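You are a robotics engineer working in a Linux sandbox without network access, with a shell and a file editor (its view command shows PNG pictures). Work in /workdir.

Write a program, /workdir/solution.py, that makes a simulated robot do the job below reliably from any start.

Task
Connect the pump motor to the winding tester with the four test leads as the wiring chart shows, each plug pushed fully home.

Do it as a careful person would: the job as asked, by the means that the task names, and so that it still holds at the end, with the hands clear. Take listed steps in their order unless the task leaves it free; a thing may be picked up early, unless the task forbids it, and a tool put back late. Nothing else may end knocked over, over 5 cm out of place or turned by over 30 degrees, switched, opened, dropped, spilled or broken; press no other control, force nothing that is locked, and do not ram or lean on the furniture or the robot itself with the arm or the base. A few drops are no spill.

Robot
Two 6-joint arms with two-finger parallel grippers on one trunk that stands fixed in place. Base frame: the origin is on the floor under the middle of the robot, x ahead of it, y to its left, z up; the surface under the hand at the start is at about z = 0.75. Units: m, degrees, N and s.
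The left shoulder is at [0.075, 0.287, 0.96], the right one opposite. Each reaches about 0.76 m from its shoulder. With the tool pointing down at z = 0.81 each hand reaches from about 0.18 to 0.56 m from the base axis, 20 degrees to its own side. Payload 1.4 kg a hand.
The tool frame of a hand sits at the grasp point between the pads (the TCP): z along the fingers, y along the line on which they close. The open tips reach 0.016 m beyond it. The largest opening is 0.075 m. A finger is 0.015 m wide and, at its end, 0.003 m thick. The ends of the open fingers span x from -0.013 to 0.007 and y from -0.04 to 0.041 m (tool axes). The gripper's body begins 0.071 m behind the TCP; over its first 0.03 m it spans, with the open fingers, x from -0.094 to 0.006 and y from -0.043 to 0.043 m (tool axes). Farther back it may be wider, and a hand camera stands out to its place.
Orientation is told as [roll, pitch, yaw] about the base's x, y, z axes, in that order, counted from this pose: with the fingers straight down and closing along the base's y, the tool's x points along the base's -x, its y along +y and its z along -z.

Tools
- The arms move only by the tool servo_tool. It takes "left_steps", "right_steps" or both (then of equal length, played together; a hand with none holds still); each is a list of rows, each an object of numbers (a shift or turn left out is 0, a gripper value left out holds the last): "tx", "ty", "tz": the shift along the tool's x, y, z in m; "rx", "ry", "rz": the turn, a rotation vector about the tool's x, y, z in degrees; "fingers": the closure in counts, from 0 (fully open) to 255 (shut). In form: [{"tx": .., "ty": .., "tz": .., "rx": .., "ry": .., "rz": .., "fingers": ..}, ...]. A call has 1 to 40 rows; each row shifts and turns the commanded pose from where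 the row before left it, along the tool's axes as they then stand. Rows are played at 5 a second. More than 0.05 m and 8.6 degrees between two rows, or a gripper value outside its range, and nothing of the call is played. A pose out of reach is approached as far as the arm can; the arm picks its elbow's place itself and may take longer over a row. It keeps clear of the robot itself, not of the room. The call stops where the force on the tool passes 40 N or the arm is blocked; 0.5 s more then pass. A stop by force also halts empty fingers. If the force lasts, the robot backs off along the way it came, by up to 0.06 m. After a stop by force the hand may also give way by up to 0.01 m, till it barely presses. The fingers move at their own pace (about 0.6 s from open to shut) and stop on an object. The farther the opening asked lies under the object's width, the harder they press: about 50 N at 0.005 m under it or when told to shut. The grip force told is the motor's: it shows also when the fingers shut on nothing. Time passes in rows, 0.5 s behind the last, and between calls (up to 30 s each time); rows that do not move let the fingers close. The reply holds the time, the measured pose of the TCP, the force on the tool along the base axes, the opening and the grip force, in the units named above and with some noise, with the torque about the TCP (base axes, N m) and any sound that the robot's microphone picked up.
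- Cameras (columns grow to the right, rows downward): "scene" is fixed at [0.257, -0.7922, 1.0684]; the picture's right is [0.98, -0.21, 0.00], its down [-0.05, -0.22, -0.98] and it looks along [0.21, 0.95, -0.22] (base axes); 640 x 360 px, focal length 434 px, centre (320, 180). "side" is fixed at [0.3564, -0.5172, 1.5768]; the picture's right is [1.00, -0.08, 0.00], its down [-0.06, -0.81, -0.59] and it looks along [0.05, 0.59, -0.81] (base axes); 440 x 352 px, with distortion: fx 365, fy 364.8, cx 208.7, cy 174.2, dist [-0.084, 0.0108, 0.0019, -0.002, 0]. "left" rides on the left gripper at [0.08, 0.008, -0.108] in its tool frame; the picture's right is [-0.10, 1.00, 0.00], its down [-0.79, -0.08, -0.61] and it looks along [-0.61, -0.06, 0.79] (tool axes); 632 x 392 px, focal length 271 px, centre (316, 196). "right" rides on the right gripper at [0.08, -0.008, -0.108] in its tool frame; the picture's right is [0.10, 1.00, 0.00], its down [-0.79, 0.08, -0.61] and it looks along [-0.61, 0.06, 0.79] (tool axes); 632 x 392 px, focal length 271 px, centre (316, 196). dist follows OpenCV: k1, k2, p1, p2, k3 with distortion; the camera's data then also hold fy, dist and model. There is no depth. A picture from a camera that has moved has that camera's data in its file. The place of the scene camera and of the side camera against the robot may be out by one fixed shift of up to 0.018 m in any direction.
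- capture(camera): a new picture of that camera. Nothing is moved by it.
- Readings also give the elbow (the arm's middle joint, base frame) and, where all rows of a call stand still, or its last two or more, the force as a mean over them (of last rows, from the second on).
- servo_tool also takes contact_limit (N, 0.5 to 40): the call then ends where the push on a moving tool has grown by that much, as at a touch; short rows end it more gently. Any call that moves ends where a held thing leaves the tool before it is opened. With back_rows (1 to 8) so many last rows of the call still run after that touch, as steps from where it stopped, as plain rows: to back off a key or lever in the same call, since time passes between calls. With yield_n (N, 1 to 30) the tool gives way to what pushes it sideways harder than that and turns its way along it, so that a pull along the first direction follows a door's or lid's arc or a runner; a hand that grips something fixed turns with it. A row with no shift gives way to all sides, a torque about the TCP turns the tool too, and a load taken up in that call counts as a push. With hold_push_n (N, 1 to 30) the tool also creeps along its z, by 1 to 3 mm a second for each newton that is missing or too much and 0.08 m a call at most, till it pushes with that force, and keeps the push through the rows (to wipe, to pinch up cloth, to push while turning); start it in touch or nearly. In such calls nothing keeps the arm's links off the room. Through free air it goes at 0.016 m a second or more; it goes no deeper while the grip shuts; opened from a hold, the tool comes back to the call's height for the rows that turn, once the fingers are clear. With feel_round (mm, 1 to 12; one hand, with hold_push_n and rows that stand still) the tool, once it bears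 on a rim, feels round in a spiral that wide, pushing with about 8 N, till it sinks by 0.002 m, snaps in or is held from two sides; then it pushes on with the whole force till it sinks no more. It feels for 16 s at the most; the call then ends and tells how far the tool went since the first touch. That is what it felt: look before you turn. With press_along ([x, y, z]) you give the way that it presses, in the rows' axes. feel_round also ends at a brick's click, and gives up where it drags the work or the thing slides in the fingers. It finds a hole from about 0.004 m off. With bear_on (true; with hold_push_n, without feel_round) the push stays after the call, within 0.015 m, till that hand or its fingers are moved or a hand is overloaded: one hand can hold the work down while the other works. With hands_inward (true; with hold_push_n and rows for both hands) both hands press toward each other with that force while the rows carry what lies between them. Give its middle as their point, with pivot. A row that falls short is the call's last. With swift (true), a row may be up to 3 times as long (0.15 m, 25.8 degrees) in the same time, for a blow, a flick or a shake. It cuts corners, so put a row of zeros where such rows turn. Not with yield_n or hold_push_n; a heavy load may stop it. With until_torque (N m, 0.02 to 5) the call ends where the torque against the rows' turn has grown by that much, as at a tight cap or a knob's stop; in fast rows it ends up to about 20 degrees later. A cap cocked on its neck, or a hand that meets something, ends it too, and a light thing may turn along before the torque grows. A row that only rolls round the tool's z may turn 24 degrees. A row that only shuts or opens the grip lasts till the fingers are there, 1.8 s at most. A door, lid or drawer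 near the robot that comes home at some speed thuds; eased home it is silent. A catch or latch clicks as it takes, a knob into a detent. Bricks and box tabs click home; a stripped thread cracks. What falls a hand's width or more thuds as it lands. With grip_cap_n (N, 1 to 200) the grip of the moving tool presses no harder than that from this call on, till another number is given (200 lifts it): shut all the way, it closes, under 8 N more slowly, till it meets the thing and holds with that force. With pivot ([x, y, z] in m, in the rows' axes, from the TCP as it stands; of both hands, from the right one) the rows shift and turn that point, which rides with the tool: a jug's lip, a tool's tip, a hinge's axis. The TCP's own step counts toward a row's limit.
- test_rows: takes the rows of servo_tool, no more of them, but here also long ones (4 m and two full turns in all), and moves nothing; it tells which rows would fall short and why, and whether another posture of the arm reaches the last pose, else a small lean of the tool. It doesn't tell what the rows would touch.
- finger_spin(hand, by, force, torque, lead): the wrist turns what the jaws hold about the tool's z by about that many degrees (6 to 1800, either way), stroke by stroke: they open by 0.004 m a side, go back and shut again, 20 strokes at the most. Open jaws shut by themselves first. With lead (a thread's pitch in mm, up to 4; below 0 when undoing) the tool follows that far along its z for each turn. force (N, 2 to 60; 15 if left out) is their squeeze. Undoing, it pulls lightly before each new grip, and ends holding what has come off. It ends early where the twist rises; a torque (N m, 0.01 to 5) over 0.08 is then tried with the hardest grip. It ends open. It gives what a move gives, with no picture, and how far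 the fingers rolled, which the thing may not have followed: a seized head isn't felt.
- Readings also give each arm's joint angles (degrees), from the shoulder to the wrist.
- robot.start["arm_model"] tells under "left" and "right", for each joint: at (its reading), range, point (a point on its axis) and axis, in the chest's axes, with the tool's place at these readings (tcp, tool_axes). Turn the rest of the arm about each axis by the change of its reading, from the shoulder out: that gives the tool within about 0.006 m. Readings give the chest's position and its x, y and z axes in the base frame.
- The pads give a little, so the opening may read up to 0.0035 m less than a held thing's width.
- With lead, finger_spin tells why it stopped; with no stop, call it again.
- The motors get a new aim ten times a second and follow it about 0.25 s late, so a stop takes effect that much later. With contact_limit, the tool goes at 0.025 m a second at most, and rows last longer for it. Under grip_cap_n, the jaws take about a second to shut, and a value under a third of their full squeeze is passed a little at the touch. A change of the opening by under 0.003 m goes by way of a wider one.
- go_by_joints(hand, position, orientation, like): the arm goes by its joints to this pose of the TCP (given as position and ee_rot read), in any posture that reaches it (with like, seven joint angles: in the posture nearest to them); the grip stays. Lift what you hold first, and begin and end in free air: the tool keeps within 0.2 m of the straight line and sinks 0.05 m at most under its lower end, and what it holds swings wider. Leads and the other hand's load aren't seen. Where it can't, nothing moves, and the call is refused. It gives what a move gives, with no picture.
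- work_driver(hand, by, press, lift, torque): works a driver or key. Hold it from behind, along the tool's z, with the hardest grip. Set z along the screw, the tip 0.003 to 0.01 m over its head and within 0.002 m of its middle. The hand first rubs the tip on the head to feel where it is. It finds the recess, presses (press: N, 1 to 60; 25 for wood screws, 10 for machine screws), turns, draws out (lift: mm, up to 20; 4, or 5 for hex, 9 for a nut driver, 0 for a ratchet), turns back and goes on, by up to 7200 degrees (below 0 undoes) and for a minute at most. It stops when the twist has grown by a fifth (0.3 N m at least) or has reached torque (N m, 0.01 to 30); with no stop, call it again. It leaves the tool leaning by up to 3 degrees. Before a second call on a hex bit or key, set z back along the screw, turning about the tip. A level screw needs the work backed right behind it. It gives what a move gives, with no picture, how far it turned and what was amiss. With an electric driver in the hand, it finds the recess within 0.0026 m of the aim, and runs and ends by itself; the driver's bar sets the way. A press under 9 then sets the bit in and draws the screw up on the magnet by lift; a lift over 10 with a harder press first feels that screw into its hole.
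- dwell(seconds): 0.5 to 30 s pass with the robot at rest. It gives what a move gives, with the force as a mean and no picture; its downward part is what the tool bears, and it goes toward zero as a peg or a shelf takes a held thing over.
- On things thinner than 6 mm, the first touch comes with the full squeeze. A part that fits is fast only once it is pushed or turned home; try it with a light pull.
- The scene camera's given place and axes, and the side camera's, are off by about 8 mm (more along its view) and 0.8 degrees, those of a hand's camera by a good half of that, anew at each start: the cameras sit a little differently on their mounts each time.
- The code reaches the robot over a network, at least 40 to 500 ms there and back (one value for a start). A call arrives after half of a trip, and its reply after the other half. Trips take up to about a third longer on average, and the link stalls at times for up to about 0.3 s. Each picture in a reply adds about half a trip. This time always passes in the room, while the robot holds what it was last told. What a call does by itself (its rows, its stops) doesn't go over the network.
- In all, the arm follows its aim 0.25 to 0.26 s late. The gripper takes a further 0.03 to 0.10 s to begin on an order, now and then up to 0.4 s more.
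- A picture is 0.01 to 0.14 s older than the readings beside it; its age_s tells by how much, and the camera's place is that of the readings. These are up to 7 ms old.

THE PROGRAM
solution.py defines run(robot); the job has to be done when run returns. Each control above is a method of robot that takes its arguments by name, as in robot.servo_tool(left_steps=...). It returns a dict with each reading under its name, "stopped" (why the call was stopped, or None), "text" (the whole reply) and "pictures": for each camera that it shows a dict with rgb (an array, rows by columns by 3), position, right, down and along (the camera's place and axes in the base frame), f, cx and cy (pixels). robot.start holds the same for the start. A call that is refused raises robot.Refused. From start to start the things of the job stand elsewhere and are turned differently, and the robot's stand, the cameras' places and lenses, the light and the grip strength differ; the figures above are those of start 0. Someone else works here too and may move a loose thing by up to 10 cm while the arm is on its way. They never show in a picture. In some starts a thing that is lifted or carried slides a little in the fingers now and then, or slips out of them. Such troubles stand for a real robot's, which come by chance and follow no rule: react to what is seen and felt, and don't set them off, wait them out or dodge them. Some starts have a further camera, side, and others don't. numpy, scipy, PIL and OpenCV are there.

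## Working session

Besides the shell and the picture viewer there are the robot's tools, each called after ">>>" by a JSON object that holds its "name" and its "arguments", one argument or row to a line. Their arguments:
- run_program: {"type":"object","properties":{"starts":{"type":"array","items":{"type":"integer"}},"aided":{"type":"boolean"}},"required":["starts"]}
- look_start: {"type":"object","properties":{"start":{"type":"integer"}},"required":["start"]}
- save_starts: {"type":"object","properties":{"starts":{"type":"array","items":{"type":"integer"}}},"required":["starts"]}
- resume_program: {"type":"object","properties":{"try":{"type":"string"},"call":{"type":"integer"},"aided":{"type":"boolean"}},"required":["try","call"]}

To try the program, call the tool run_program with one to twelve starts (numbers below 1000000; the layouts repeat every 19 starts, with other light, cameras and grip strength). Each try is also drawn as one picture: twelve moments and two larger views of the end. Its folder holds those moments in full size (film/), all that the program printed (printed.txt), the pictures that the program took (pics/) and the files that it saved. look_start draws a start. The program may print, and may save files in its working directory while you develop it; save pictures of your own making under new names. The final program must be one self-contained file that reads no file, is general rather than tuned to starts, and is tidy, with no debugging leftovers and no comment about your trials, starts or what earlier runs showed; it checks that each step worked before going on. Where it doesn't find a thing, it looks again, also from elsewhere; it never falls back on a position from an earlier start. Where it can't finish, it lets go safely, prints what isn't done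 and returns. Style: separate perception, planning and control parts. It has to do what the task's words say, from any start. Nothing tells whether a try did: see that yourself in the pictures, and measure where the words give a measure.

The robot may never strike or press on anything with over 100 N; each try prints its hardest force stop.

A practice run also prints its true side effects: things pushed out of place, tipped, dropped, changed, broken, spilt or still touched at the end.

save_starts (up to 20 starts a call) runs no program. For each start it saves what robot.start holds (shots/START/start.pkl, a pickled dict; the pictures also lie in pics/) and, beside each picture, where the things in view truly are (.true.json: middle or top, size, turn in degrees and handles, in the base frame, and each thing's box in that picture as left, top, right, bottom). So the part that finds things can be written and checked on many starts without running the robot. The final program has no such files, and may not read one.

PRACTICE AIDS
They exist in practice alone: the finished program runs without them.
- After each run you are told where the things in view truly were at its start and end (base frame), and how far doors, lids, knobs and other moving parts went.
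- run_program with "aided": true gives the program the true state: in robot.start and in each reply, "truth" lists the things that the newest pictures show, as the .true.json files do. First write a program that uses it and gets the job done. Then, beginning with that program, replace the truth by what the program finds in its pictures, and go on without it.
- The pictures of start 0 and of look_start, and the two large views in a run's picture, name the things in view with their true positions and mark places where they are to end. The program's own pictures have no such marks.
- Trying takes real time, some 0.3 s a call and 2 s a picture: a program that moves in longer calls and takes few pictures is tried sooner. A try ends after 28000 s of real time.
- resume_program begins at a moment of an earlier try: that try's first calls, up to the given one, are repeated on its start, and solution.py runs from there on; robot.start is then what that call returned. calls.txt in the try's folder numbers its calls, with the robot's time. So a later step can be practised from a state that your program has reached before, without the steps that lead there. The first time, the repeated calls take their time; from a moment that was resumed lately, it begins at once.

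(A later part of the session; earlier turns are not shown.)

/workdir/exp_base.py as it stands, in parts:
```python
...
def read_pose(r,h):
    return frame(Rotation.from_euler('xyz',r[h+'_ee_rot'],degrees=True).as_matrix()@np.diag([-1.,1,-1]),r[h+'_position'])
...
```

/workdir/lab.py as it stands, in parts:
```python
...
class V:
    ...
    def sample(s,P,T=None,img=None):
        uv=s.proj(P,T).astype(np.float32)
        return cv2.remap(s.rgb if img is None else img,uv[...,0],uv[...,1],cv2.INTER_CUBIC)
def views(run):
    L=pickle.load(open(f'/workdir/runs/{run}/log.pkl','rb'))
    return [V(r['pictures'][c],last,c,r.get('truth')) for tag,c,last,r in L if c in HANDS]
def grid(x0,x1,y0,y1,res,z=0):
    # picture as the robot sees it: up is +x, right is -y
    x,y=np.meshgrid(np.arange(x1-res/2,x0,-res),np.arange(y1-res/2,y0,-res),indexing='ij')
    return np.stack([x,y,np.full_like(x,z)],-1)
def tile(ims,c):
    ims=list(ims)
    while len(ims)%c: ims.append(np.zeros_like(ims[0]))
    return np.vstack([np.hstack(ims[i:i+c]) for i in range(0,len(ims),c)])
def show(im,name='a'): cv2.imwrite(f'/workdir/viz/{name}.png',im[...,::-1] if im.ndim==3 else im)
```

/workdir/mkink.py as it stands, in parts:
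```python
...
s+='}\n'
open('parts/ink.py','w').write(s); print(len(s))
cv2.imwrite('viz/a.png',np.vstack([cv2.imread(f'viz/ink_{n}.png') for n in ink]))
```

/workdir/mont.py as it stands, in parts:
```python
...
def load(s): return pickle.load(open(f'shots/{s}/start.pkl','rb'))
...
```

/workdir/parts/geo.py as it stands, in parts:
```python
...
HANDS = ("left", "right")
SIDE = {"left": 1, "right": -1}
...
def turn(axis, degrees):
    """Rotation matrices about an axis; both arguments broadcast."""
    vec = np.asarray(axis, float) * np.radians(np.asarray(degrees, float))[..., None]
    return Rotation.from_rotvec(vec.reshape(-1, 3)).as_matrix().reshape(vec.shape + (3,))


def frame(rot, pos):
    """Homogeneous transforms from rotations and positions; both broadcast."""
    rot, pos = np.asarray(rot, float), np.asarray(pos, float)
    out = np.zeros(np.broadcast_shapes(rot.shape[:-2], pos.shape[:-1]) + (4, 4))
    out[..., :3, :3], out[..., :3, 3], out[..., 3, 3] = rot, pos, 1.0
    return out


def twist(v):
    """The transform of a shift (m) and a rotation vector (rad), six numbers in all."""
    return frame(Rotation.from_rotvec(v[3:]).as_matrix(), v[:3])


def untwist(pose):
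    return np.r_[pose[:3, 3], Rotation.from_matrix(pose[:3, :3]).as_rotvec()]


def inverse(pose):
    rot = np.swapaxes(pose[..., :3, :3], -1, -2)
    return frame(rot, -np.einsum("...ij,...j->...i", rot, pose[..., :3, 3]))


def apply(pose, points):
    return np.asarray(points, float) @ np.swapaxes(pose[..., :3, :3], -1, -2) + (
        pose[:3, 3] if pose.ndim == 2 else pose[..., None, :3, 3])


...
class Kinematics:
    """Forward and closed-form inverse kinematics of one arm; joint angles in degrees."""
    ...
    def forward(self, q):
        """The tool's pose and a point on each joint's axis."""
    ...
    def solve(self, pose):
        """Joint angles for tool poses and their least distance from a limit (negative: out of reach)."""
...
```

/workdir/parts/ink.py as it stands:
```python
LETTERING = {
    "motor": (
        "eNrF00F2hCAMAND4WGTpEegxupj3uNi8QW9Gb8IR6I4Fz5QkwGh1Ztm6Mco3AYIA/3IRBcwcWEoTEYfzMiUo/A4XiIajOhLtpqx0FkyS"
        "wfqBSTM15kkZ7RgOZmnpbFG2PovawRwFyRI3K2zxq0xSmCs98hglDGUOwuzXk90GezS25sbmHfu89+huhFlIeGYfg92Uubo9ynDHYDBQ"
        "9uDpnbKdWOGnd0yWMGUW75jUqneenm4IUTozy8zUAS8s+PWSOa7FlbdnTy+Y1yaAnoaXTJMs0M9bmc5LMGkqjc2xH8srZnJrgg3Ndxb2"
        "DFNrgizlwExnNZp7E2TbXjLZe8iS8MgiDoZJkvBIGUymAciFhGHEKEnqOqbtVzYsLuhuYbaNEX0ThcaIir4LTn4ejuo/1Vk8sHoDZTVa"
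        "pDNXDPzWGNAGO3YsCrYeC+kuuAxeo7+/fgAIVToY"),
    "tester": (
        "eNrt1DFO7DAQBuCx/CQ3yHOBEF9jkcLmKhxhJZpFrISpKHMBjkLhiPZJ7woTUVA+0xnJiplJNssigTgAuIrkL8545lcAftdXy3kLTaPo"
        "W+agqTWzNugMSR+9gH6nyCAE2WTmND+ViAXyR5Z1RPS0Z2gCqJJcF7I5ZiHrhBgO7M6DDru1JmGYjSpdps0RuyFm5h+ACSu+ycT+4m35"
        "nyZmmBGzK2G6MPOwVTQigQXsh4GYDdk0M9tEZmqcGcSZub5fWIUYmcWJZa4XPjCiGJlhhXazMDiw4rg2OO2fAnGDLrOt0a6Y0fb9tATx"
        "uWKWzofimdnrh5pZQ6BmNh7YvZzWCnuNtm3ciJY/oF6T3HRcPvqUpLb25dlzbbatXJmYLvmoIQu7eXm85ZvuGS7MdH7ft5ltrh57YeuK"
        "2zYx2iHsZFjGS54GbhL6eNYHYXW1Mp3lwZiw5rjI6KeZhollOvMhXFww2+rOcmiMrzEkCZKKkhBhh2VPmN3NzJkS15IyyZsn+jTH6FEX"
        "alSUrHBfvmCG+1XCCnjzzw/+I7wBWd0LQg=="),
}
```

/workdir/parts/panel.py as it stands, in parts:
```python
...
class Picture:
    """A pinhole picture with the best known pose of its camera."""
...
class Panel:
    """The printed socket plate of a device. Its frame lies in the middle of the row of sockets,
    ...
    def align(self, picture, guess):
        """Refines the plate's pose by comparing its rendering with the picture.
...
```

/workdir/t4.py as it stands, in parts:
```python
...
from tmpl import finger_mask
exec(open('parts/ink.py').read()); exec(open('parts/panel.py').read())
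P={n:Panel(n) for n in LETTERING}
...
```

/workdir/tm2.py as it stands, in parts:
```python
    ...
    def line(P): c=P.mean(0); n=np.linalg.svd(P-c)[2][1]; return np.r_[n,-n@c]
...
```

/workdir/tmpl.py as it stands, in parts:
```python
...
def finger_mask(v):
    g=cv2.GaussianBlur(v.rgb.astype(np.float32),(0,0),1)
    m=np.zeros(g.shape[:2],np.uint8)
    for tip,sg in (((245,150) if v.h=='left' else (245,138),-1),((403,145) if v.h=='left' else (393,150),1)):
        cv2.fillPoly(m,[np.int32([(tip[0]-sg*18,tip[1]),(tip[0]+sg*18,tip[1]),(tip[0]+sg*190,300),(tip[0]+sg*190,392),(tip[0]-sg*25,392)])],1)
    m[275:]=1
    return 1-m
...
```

View /workdir/viz/a.png

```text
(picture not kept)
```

```bash
cd /workdir; cat > t5.py <<'E'
import os,sys; os.environ['OMP_NUM_THREADS']='1'; os.environ['OPENBLAS_NUM_THREADS']='1'
from lab import *
obs=pickle.load(open('obs.pkl','rb'))
def torque(kin,q):
    T,P=kin.forward(q)
    pose=np.eye(4);A=[]
    for i in range(6):
        A.append(pose[:3,:3]@kin.axes[i]); rot=turn(kin.axes[i],q[i]-kin.at[i]); pose=pose@frame(rot,kin.points[i]-rot@kin.points[i])
    masses=[(1,(P[1]+P[2])/2,1.3),(2,(P[2]+P[3])/2,0.9),(3,P[4],0.45),(4,P[5],0.4),(5,apply(T,[-0.04,0,-0.09]),0.6)]
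    return np.array([sum(A[j]@np.cross(c-P[j],-9.81*m*Z) for l,c,m in masses if l>=j) for j in range(6)])
for mode in ('none','mount','offs','offs+sag','offs+sag+gain'):
  print('==',mode)
  for run in sorted({o[0] for o in obs}):
    st=pickle.load(open(f'runs/{run}/log.pkl','rb'))[0][2]
    kin={h:Kinematics(st['arm_model'][h],np.array(st['chest position']),SIDE[h]) for h in HANDS}
    O=[o for o in obs if o[0]==run and o[8]>0.88]
    pre=[]
    for _,j,h,n,last,T,C,info,m in O:
        R=read_pose(last,h); q=kin[h].solve(R)[0]; pre.append((h,n,q,torque(kin[h],q),inverse(kin[h].forward(q)[0])@T,C,info))
    D0={n:np.mean([untwist(o[5]@o[6]) for o in O if o[3]==n],0) for n in ('motor','tester')}
    sg=np.r_[[1.5]*6,[0.005]*3,[0.01]*3,[0.3,0.3,0.3,1,1,1],[0.02]*6]
    on={'none':np.zeros(24),'mount':np.r_[[0]*6,[1]*6,[0]*12],'offs':np.r_[[1]*12,[0]*12],'offs+sag':np.r_[[1]*18,[0]*6],'offs+sag+gain':np.ones(24)}[mode]
    def res(x,raw=False):
        out=[]
        for h,n,q,tq,M,C,info in pre:
            a=(x[:24] if h=='left' else x[24:48])*sg*on; d=x[48:52] if n=='motor' else x[52:56]
            D=frame(turn(Z,np.degrees(D0[n][5])+d[3]),D0[n][:3]+d[:3]*0.001)
            cam=kin[h].forward(q+a[:6]+a[12:18]*tq+a[18:24]*(q-[25,35,90,40,90,0]))[0]@M@twist(a[6:12])
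            e=untwist(inverse(D)@cam@C)
            out.append(e*[1000,1000,1000,57.3,57.3,57.3] if raw else e/[0.0007,0.0007,0.0007,0.01,0.015,0.005])
        return np.array(out) if raw else np.r_[np.ravel(out),x[:48]]
    s=least_squares(res,np.zeros(56),loss='soft_l1',max_nfev=8)
    E=res(s.x,True); print(run,len(E),'rms',np.sqrt((E**2).mean(0)).round(2),'max',np.abs(E).max(0).round(1),'z',D0['motor'][2]+s.x[50]/1000,D0['tester'][2]+s.x[54]/1000)
    if mode in('offs','offs+sag'):
        for k in (0,24): a=s.x[k:k+24]*sg*on; print('     ',a[:6].round(1),(a[6:9]*1000).round(1),np.degrees(a[9:12]).round(1),a[12:18].round(2))
        print('      mean by dev',[E[[p[1]==n for p in pre]].mean(0).round(2) for n in D0])
E
time python3 t5.py
```

```text
== none
006_start0 40 rms [4.49 4.78 6.19 1.57 1.55 0.97] max [10.5 11.  18.2  2.9  2.5  1.8] z 0.7982319002321224 0.8062523044019965
006_start22 39 rms [6.67 9.87 5.98 1.57 3.   2.14] max [20.1 22.2 12.1  2.7  5.8  3.9] z 0.7975938648277442 0.7963303636801325
006_start26 39 rms [4.68 4.2  3.2  1.1  0.96 0.86] max [14.9 10.6  6.9  1.9  2.   1.7] z 0.8059919189639068 0.8072400600258466
006_start33 38 rms [7.36 2.7  5.89 3.   1.41 3.19] max [19.   7.6 14.4  5.1  3.2  5.9] z 0.7996170692588536 0.8090321745605541
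== mount
006_start0 40 rms [3.6  3.21 3.71 0.76 1.64 0.25] max [12.4  6.3 12.6  2.2  3.2  0.7] z 0.8058342173666245 0.8105654026763651
006_start22 39 rms [4.06 5.88 3.54 0.93 2.2  0.43] max [ 8.8 14.3 10.2  2.7  3.8  1.4] z 0.7898644970097224 0.7953636812759255
006_start26 39 rms [1.94 2.22 2.69 0.96 0.8  0.33] max [4.6 5.3 6.3 2.4 1.7 0.7] z 0.8096638887907264 0.810762369306703
006_start33 38 rms [1.57 1.42 2.73 1.31 1.32 0.4 ] max [5.1 3.2 6.5 2.8 2.5 1. ] z 0.8008996713827509 0.8065969987785546
== offs
006_start0 40 rms [0.59 1.25 1.17 0.32 0.69 0.19] max [1.7 3.  3.3 0.7 1.6 0.5] z 0.791150888391118 0.7956037445787217
      [ 1.2  0.8  0.6 -2.1  0.7 -1.4] [-6.5 -2.9  0.1] [-0.1 -0.   0.4] [ 0.  0.  0. -0.  0.  0.]
      [-1.1  1.7  0.1  0.9  0.2 -0.8] [-1.4  6.8 -2.2] [-0.3 -0.3 -0.3] [ 0. -0. -0.  0. -0.  0.]
      mean by dev [array([-0.06, -0.24,  0.04,  0.15,  0.45,  0.01]), array([-0.04, -0.27,  0.22, -0.22,  0.72, -0.  ])]
006_start22 39 rms [2.87 3.49 2.37 0.51 1.75 0.35] max [ 7.3 10.   6.3  1.2  3.5  1. ] z 0.795694699045236 0.7967321364990021
      [-0.1  0.9 -0.1 -0.6 -1.6 -0.6] [-0.4  2.9  2.3] [-0.1 -0.1  0. ] [-0.  0. -0.  0.  0.  0.]
      [ 1.1 -0.3 -0.  -0.6  1.2 -2.2] [2.3 2.3 1.7] [-0.1  0.3 -0.2] [ 0. -0.  0. -0.  0. -0.]
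      mean by dev [array([-0.26, -0.43, -1.14,  0.43,  1.33,  0.09]), array([ 2.73, -0.43,  2.08,  0.19,  1.66,  0.21])]
006_start26 39 rms [0.88 1.52 1.5  0.36 0.33 0.17] max [2.2 3.6 5.  0.8 0.8 0.6] z 0.8043190340314281 0.8070112434646385
      [-1.   0.1 -0.1  0.5 -1.4 -1.3] [ 2.5  1.3 -0.6] [ 0.2 -0.3 -0. ] [ 0. -0.  0. -0.  0.  0.]
      [ 0.5  0.8 -1.2  0.7  1.7  2.2] [ 1.4 -2.7 -3.9] [-0.4 -0.4  0. ] [-0.  0.  0.  0. -0. -0.]
      mean by dev [array([ 0.01, -0.15, -0.35,  0.22, -0.12, -0.  ]), array([-0.07, -0.14,  0.45, -0.01,  0.23, -0.01])]
006_start33 38 rms [1.74 1.22 1.52 0.62 0.77 0.17] max [6.3 2.5 3.5 1.3 1.6 0.4] z 0.8006017169346049 0.8076807218110594
      [ 1.4 -0.1 -0.1  0.3  2.2 -3.3] [ 3.9  0.9 -1.5] [0.5 0.2 0.6] [ 0. -0. -0. -0. -0.  0.]
      [ 0.2  0.9 -0.8 -0.1  0.5 -1.5] [-2.7  2.5 -1.6] [0.3 0.3 0.1] [0. 0. 0. 0. 0. 0.]
      mean by dev [array([ 0.5 ,  0.21,  0.93, -0.37,  0.06,  0.06]), array([-1.19,  0.04, -0.7 , -0.4 ,  0.72, -0.02])]
== offs+sag
006_start0 40 rms [0.85 1.77 1.21 0.27 0.57 0.18] max [2.8 5.3 5.2 0.5 1.1 0.5] z 0.8016847431098457 0.8055875219509049
      [-0.2 -1.7  0.  -0.9  0.8 -1. ] [-5.9 -0.7 -2.1] [-0.1 -0.1  0.3] [ 0.    0.1   0.22 -0.15  0.62  0.03]
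      [ 0.1  2.3 -2.7  1.8  0.3 -1.3] [-1.6  5.5  0.6] [-0.1 -0.3 -0.4] [-0.   -0.03 -0.03  1.24 -0.46  0.04]
      mean by dev [array([-0.02, -0.24, -0.37,  0.19,  0.26,  0.  ]), array([-0.02,  0.57, -0.13, -0.11,  0.28, -0.01])]
006_start22 39 rms [2.13 3.32 1.77 0.65 1.88 0.38] max [5.9 8.5 4.8 1.3 3.9 1.1] z 0.7957485065465881 0.7966302441531123
      [-0.1  0.2 -0.2 -0.6 -1.5 -0.7] [-0.5  3.1  2.2] [-0.1 -0.2  0. ] [-0.    0.1  -0.    0.15  0.08  0.  ]
      [ 0.9  0.2  0.5 -0.1  0.9 -2.1] [2.8 2.8 0.3] [-0.2  0.3 -0.2] [ 0.   -0.03 -0.04 -1.01  0.66  0.  ]
      mean by dev [array([-0.15, -0.61, -0.96,  0.62,  1.36,  0.11]), array([ 1.83, -0.85,  1.3 ,  0.31,  1.83,  0.25])]
006_start26 39 rms [0.68 1.53 0.84 0.26 0.34 0.19] max [1.6 3.6 2.  0.7 1.  0.6] z 0.8040679042082771 0.8081843135918925
      [-1.1 -1.  -0.6  0.7 -1.5 -1.3] [2.4 0.5 1. ] [ 0.2 -0.3 -0.1] [ 0.    0.11  0.05  0.49 -0.09 -0.02]
      [ 0.6  0.7 -1.7  0.9  1.7  1.9] [ 1.1 -4.2 -1.4] [-0.4 -0.4 -0. ] [-0.    0.02 -0.07  1.05  0.21 -0.01]
      mean by dev [array([-0.1 , -0.15, -0.09, -0.01, -0.06,  0.01]), array([ 0.04, -0.05,  0.02, -0.12,  0.25, -0.01])]
006_start33 38 rms [1.42 1.19 0.96 0.51 0.69 0.18] max [5.5 2.9 2.8 1.1 1.5 0.4] z 0.8010115375086405 0.8071778458898332
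      [ 1.4  0.1 -0.1  0.4  2.2 -3.4] [ 3.4  1.8 -2.1] [0.6 0.2 0.7] [ 0.    0.   -0.04 -0.04  0.15  0.  ]
      [ 0.3 -0.3 -1.5 -0.1  0.6 -1.5] [-3.3  0.2  1.6] [0.2 0.3 0.1] [ 0.    0.09  0.08  0.86 -0.25  0.03]
      mean by dev [array([ 0.06,  0.08,  0.3 , -0.36,  0.16,  0.01]), array([-0.64,  0.17,  0.06, -0.37,  0.62, -0.01])]
== offs+sag+gain
006_start0 40 rms [0.62 1.29 1.29 0.26 0.63 0.23] max [1.8 2.7 5.7 0.6 1.1 0.6] z 0.8021559700085568 0.8055081002283532
006_start22 39 rms [1.68 2.62 1.56 0.65 1.86 0.33] max [5.1 7.6 4.4 1.4 3.8 0.9] z 0.7956258511102188 0.796751956384822
006_start26 39 rms [1.64 1.71 1.92 0.41 0.58 0.25] max [3.9 4.2 5.4 0.9 1.5 0.8] z 0.8055670947790742 0.8072657364785997
006_start33 38 rms [0.92 1.07 0.95 0.55 0.65 0.29] max [2.8 2.6 2.3 1.2 1.8 0.6] z 0.8008893496711742 0.8072483949762309
real	0m57.730s
user	0m57.170s
sys	0m0.301s
```

```bash
cd /workdir; python3 - <<'E'
s=open('t5.py').read()
s=s.replace("('none','mount','offs','offs+sag','offs+sag+gain')","('offs','offs+sag','offs+sag+gain')")
s=s.replace("s=least_squares(res,np.zeros(56),loss='soft_l1',max_nfev=8)","""x=np.zeros(56); r=res(x); J=np.array([(res(x+1e-3*e)-r)/1e-3 for e in np.eye(56)]).T
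    for it in range(8):
        r=res(x); w=1/np.sqrt(1+(r/2)**2) if it>1 else np.ones(len(r)); w[-48:]=1
        x=x-np.linalg.solve(J.T@(J*w[:,None])+1e-6*np.eye(56),J.T@(r*w))
    class s: pass
    s.x=x""")
open('t5.py','w').write(s)
E
time python3 t5.py
```

```text
== offs
006_start0 40 rms [0.57 1.24 0.97 0.35 0.76 0.19] max [1.8 3.1 2.5 0.7 1.7 0.5] z 0.7909315914972693 0.7956521148753479
      [ 1.1  0.8  0.6 -2.1  0.7 -1.3] [-5.7 -3.3 -0.2] [-0.2 -0.2  0.3] [0. 0. 0. 0. 0. 0.]
      [-1.1  2.  -0.4  1.3  0.1 -0.8] [-1.2  6.6 -2.2] [-0.4 -0.3 -0.4] [0. 0. 0. 0. 0. 0.]
      mean by dev [array([ 0.02, -0.01, -0.02,  0.13,  0.52,  0.  ]), array([ 0.  , -0.11,  0.07, -0.27,  0.81,  0.  ])]
006_start22 39 rms [0.75 1.26 0.93 0.32 0.83 0.22] max [1.8 3.7 2.4 0.7 1.6 0.8] z 0.7941104300812607 0.7996069346594938
      [-0.9  1.3 -0.7 -1.  -1.9  0.4] [-1.8  2.3  4.6] [0.1 0.1 0.1] [0. 0. 0. 0. 0. 0.]
      [ 0.7  1.4 -0.7 -2.7  1.  -4.1] [ 4.   6.4 -3.8] [ 0.   0.3 -0.7] [0. 0. 0. 0. 0. 0.]
      mean by dev [array([-0.01, -0.22,  0.02, -0.  ,  0.48,  0.01]), array([-0.04, -0.11,  0.01, -0.16,  1.  ,  0.01])]
006_start26 39 rms [0.74 1.35 0.96 0.33 0.58 0.17] max [2.  3.6 2.8 0.7 1.3 0.5] z 0.7933284582725606 0.7980021802784368
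      [-0.5  1.   0.2 -0.5 -1.7 -1.4] [ 2.9 -0.9  1.4] [ 0.1 -0.3 -0.1] [0. 0. 0. 0. 0. 0.]
      [ 0.1  1.4 -0.2 -0.1  1.7  2.3] [ 1.2 -2.6 -4.8] [-0.5 -0.4  0.1] [0. 0. 0. 0. 0. 0.]
      mean by dev [array([ 0.05, -0.01,  0.01, -0.03,  0.21, -0.  ]), array([ 0.01, -0.28,  0.13, -0.23,  0.66, -0.  ])]
006_start33 38 rms [0.82 1.06 0.84 0.37 0.92 0.18] max [2.7 3.2 2.3 0.8 2.3 0.4] z 0.792839555359019 0.7965811074717376
      [ 0.8  1.2 -0.3 -0.   2.1 -4. ] [ 3.7  1.2 -1.7] [0.5 0.1 0.7] [0. 0. 0. 0. 0. 0.]
      [ 0.6  1.6 -0.5 -0.9  0.6 -1.1] [-4.4 -1.3  1.5] [0.1 0.4 0.3] [0. 0. 0. 0. 0. 0.]
      mean by dev [array([-0.04, -0.11,  0.03, -0.03,  0.57,  0.01]), array([-0.06, -0.03, -0.02, -0.1 ,  1.  ,  0.  ])]
== offs+sag
006_start0 40 rms [0.62 1.22 0.73 0.32 0.56 0.18] max [1.8 2.8 2.1 0.8 1.4 0.5] z 0.7900762434320424 0.795093679437949
      [ 0.9  0.3 -1.9 -1.9  0.7 -1.3] [-5.8 -5.1  3.2] [-0.1 -0.2  0.3] [0.   0.02 0.44 0.11 0.83 0.08]
      [-1.1  2.5 -2.3  1.1  0.2 -1.1] [-1.   5.6 -0.5] [-0.3 -0.3 -0.4] [ 0.   -0.03  0.24  0.29 -0.24  0.13]
      mean by dev [array([-0.01, -0.03, -0.03,  0.04,  0.31, -0.  ]), array([ 0.  , -0.07,  0.03, -0.29,  0.61,  0.  ])]
006_start22 39 rms [0.73 1.25 0.81 0.3  0.75 0.21] max [1.8 3.9 1.9 0.7 1.6 0.8] z 0.7920051370329602 0.7976899170109555
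      [-1.   1.1 -1.9 -1.1 -1.9  0.3] [-1.9 -0.2  8.1] [0.2 0.1 0.1] [ 0.   -0.    0.23  0.26  1.22 -0.07]
      [ 0.6  1.3 -1.7 -3.   1.  -4.2] [ 4.4  6.  -2.8] [ 0.1  0.3 -0.7] [ 0.    0.01  0.25 -0.15  0.02  0.06]
      mean by dev [array([-0.02, -0.21, -0.04, -0.06,  0.36,  0.01]), array([-0.04, -0.11,  0.01, -0.16,  0.92,  0.  ])]
006_start26 39 rms [0.65 1.37 0.67 0.28 0.41 0.16] max [1.5 3.6 1.7 0.9 0.9 0.5] z 0.7956185875736812 0.8002768937342871
      [-0.8 -0.2 -1.7 -0.1 -1.7 -1.4] [ 2.7 -2.6  4.7] [ 0.3 -0.3 -0.1] [ 0.    0.07  0.27  0.58  0.63 -0.04]
      [ 0.1  1.  -1.3  0.   1.7  2.2] [ 1.5 -4.7 -1.4] [-0.4 -0.5 -0. ] [0.   0.01 0.07 0.71 0.56 0.  ]
      mean by dev [array([ 0.01, -0.05,  0.  , -0.1 ,  0.02, -0.  ]), array([ 0.03, -0.25,  0.05, -0.19,  0.44, -0.  ])]
006_start33 38 rms [0.77 1.03 0.68 0.32 0.85 0.17] max [2.3 2.9 1.8 0.9 2.2 0.3] z 0.7898632245405957 0.7940385646377123
      [ 0.6  0.6 -1.2 -0.2  2.1 -3.9] [ 3.6 -0.2  0.4] [0.6 0.1 0.7] [ 0.    0.01  0.34 -0.37  1.32  0.  ]
      [ 0.7  1.2 -2.  -1.3  0.5 -1.2] [-3.5 -3.1  4.5] [0.2 0.3 0.1] [0.   0.01 0.35 0.07 0.77 0.11]
      mean by dev [array([-0.02, -0.1 ,  0.  , -0.08,  0.51,  0.01]), array([-0.04, -0.02,  0.  , -0.13,  0.91,  0.  ])]
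== offs+sag+gain
006_start0 40 rms [0.57 1.15 0.64 0.35 0.52 0.16] max [1.6 3.1 1.6 0.9 1.3 0.5] z 0.7897342541957403 0.7948923059965118
006_start22 39 rms [0.68 1.22 0.75 0.3  0.67 0.22] max [1.8 3.7 1.8 0.7 1.6 0.7] z 0.7934205038078598 0.7990384126020631
006_start26 39 rms [0.57 1.27 0.65 0.28 0.4  0.15] max [1.7 3.4 1.6 0.8 0.9 0.5] z 0.7931018283281244 0.7978545983014811
006_start33 38 rms [0.67 1.02 0.61 0.31 0.76 0.18] max [1.7 2.6 1.5 0.9 2.1 0.4] z 0.7899501690094975 0.7941328614631367
real	0m5.676s
user	0m5.512s
sys	0m0.152s
```

```bash
cd /workdir; cat > t6.py <<'E'
import os,sys; os.environ['OMP_NUM_THREADS']='1'; os.environ['OPENBLAS_NUM_THREADS']='1'
from lab import *
from tmpl import finger_mask
cv2.setNumThreads(1)
exec(open('parts/ink.py').read()); exec(open('parts/panel.py').read())
obs0=pickle.load(open('obs.pkl','rb'))
src=open('t5.py').read().replace("('offs','offs+sag','offs+sag+gain')","('offs+sag',)").replace("obs=pickle.load(open('obs.pkl','rb'))","")
src=src[:src.index("    if mode in(")]+"    print('      by dev',[(E[[p[1]==n for p in pre]].mean(0)[3:5].round(2),E[[p[1]==n for p in pre]].std(0)[3:5].round(2)) for n in D0])\n"
VS={r:(views(r),pickle.load(open(f'/workdir/runs/{r}/log.pkl','rb'))) for r in {o[0] for o in obs0}}
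for sm,st_,edges in ((0.993,0.985,1),(0.993,0.985,0)):
    print('#####',sm,st_,edges)
    P={n:Panel(n) for n in LETTERING}
    for n,k in (('motor',sm),('tester',st_)):
        P[n].from_cells[0]*=k
        if not edges: P[n].layers[:16+6,:,2]=0; P[n].layers[-18:,:,2]=0
    obs=[]
    for run,j,c,n,last,T,C,info,m in obs0:
        pic=Picture(VS[run][1][j+1][3]['pictures'][c],T); pic.free=finger_mask(VS[run][0][j])>0
        a=P[n].align(pic,T@C)
        if a: obs.append((run,j,c,n,last,T,*a))
    exec(src)
E
time python3 t6.py
```

```text
##### 0.993 0.985 1
== offs+sag
006_start0 40 rms [0.59 1.02 0.66 0.29 0.39 0.15] max [1.9 3.2 1.5 0.8 0.8 0.3] z 0.7903808928622305 0.7962011555275652
      by dev [(array([-0.08,  0.35]), array([0.2 , 0.23])), (array([-0.18,  0.28]), array([0.3 , 0.21]))]
006_start22 39 rms [0.71 1.13 0.84 0.28 0.64 0.24] max [1.6 3.1 1.8 0.9 1.9 1. ] z 0.7933764592071256 0.7997051360651632
      by dev [(array([-0.15,  0.43]), array([0.19, 0.36])), (array([-0.01,  0.61]), array([0.32, 0.37]))]
006_start26 39 rms [0.57 1.06 0.63 0.33 0.32 0.17] max [1.8 3.1 1.6 1.4 0.7 0.6] z 0.795501857804807 0.8012428816092347
      by dev [(array([-0.21,  0.05]), array([0.12, 0.34])), (array([-0.06,  0.13]), array([0.39, 0.28]))]
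006_start33 38 rms [0.84 1.03 0.78 0.33 0.74 0.15] max [2.2 3.9 2.6 0.9 2.5 0.4] z 0.7901842278301148 0.7949314996656074
      by dev [(array([-0.2 ,  0.54]), array([0.32, 0.65])), (array([-0.1 ,  0.53]), array([0.26, 0.32]))]
##### 0.993 0.985 0
== offs+sag
006_start0 39 rms [0.61 1.29 0.68 0.26 0.47 0.17] max [1.7 5.1 1.8 0.8 1.2 0.6] z 0.7918311150094166 0.7965553420392321
      by dev [(array([-0.02,  0.2 ]), array([0.17, 0.31])), (array([-0.21,  0.48]), array([0.25, 0.25]))]
006_start22 39 rms [0.73 1.54 1.11 0.31 0.73 0.25] max [1.7 5.1 3.5 0.9 1.9 1. ] z 0.7943030397297501 0.8003964971181268
      by dev [(array([-0.12,  0.51]), array([0.27, 0.32])), (array([-0.04,  0.76]), array([0.32, 0.38]))]
006_start26 39 rms [0.66 1.43 0.86 0.3  0.36 0.19] max [1.9 5.4 2.4 1.  0.9 0.7] z 0.7956689104414073 0.8007283092902042
      by dev [(array([-0.15,  0.02]), array([0.22, 0.28])), (array([-0.12,  0.34]), array([0.3 , 0.25]))]
006_start33 38 rms [1.02 1.64 1.27 0.4  0.96 0.19] max [2.6 8.3 4.  1.1 1.9 0.5] z 0.7888847151665995 0.7930706012363383
      by dev [(array([-0.22,  0.81]), array([0.39, 0.42])), (array([-0.1 ,  0.87]), array([0.32, 0.51]))]
real	1m12.769s
user	1m11.485s
sys	0m1.107s
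```

```bash
cd /workdir; cat > t7.py <<'E'
from lab import *
vs=views('005_start0')
v=vs[0]
# rectify on the plugs' axis level, around the red plug, turned so the pin points up
ims=[]
for c,a in (((0.355,0.062),-72),((0.461,0.089),-89)):
    D=frame(turn(Z,a),[*c,0.7565]); G=grid(-0.05,0.04,-0.025,0.025,0.0001)
    im=v.sample(apply(D,G)); 
    for k in range(0,900,100): cv2.line(im,(0,k),(30,k),(255,255,255),1)
    ims.append(im)
o=cv2.resize(vs[1].rgb[115:295,280:380],None,fx=5,fy=5,interpolation=cv2.INTER_CUBIC)
show(np.hstack([ims[0][:900,:500],ims[1][:900,:500],o]))
print(v.T[:3,3])
E
python3 t7.py
```

```text
Traceback (most recent call last):
  File "/workdir/t7.py", line 2, in <module>
    vs=views('005_start0')
  File "/workdir/lab.py", line 13, in views
    return [V(r['pictures'][c],last,c,r.get('truth')) for tag,c,last,r in L if c in HANDS]
                                                          ^^^^^^^^^^^^
ValueError: not enough values to unpack (expected 4, got 2)
```

View /workdir/viz/a.png

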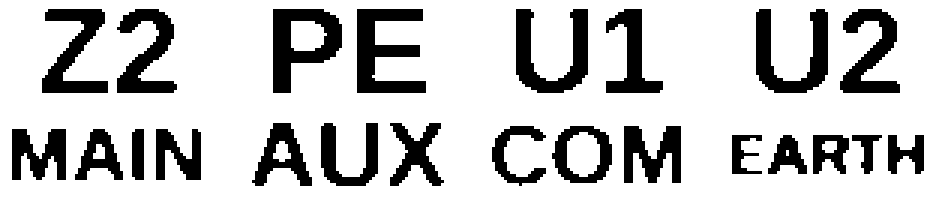

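```bash
cd /workdir; sed -i "s|vs=views('005_start0')|vs=[V(r['pictures']['left']) for t,r in pickle.load(open('runs/005_start0/log.pkl','rb')) if 'left' in r['pictures']]|" t7.py; python3 t7.py
```

```text
[0.4077 0.0824 0.9006]
```

View /workdir/viz/a.png

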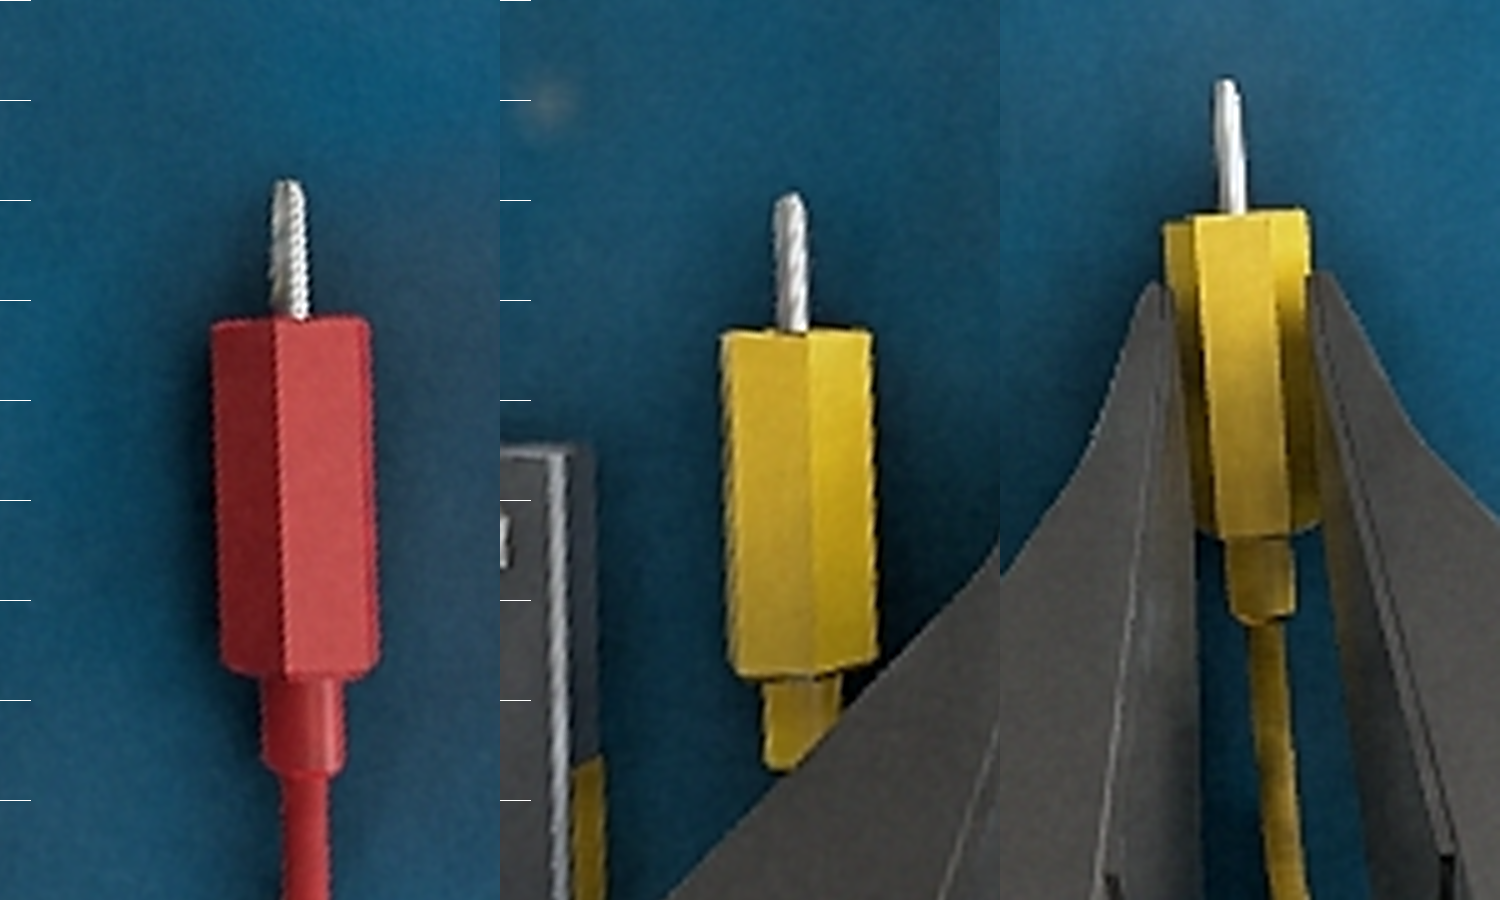

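```bash
cd /workdir; cat > t8.py <<'E'
from lab import *
import json
rows=[];ims=[]
for s in range(19):
    d=pickle.load(open(f'shots/{s}/start.pkl','rb'))
    for h in HANDS:
        rgb=d['pictures'][h]['rgb']; hsv=cv2.cvtColor(cv2.GaussianBlur(rgb.astype(np.float32)/255,(0,0),0.8),cv2.COLOR_RGB2HSV)
        tab=(hsv[...,0]>180)&(hsv[...,0]<235)&(hsv[...,1]>0.5); o={}
        for t in json.load(open(f'shots/{s}/pics/000_{h}.true.json'))['things']:
            if 'plug' in t['name'] and 'box' in t:
                l,tp,r,b=t['box']; sgn=1 if t['name'][0] in 'ry' else -1
                u,v=int((l+r)/2+sgn*4),int((tp+b)/2)
                if 2<u<630 and 2<v<160:
                    o[t['name'][0]]=np.median(hsv[v-1:v+2,u-3:u+4].reshape(-1,3),0)
                    if t['name'][0]=='b' and 40<u<590 and v>20: crop=rgb[v-20:v+20,u-40:u+40]; o['c']=crop
        if 'c' in o: ims.append(cv2.resize(o.pop('c'),None,fx=3,fy=3,interpolation=cv2.INTER_CUBIC))
        if s%2==0: print(s,h[0],'table',np.percentile(hsv[tab][:,0],[1,50,95]).round(),np.median(hsv[tab][:,1:],0).round(2),' '.join(f'{k}:{v[0]:.0f},{v[1]:.2f},{v[2]:.2f}' for k,v in sorted(o.items())))
show(tile(ims,7))
E
python3 t8.py
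```

```text
0 l table [195. 200. 204.] [0.74 0.37] b:220,0.78,0.51 r:358,0.73,0.57
0 r table [196. 201. 205.] [0.73 0.42] b:221,0.74,0.62 r:359,0.70,0.64
2 l table [196. 201. 204.] [0.72 0.49] b:220,0.74,0.65 r:359,0.71,0.70
2 r table [196. 199. 203.] [0.71 0.48] b:219,0.73,0.71 g:137,0.68,0.55 r:359,0.73,0.69 y:46,0.83,0.84
4 l table [197. 202. 205.] [0.74 0.38] b:222,0.70,0.52 r:358,0.74,0.57
4 r table [199. 202. 205.] [0.75 0.42] b:221,0.74,0.59 r:358,0.74,0.57
6 l table [197. 200. 204.] [0.71 0.53] b:220,0.71,0.71 g:139,0.69,0.70 r:359,0.72,0.76 y:49,0.75,0.94
6 r table [196. 200. 205.] [0.72 0.54] b:221,0.68,0.66 g:137,0.66,0.60 r:359,0.73,0.70 y:47,0.81,0.92
8 l table [200. 204. 207.] [0.76 0.48] b:221,0.75,0.69 g:143,0.72,0.52 r:357,0.73,0.62 y:50,0.69,0.70
8 r table [197. 203. 207.] [0.76 0.45] b:222,0.69,0.69 g:141,0.68,0.48 r:358,0.68,0.65 y:48,0.77,0.69
10 l table [197. 203. 206.] [0.72 0.47] b:222,0.71,0.64 r:358,0.71,0.68 y:46,0.80,0.86
10 r table [199. 202. 206.] [0.74 0.44] b:222,0.70,0.66 g:139,0.69,0.52 r:358,0.74,0.68 y:46,0.79,0.79
12 l table [197. 201. 204.] [0.69 0.52] b:221,0.68,0.74 g:140,0.72,0.63 r:359,0.74,0.88 y:45,0.78,0.98
12 r table [197. 200. 203.] [0.71 0.43] b:220,0.71,0.61 r:359,0.75,0.70 y:44,0.79,0.82
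14 l table [198. 203. 206.] [0.75 0.49] b:221,0.72,0.68 r:358,0.73,0.65 y:48,0.82,0.83
14 r table [198. 203. 206.] [0.73 0.54] b:221,0.74,0.77 r:357,0.75,0.76
16 l table [201. 204. 207.] [0.77 0.48] r:356,0.70,0.59
16 r table [198. 202. 206.] [0.73 0.47] b:221,0.76,0.66 r:358,0.74,0.67
18 l table [198. 202. 206.] [0.72 0.49] b:222,0.74,0.63 r:358,0.80,0.64 y:44,0.80,0.87
18 r table [199. 204. 208.] [0.73 0.56] b:223,0.71,0.73 g:142,0.71,0.62 r:357,0.71,0.75 y:46,0.78,0.88
```

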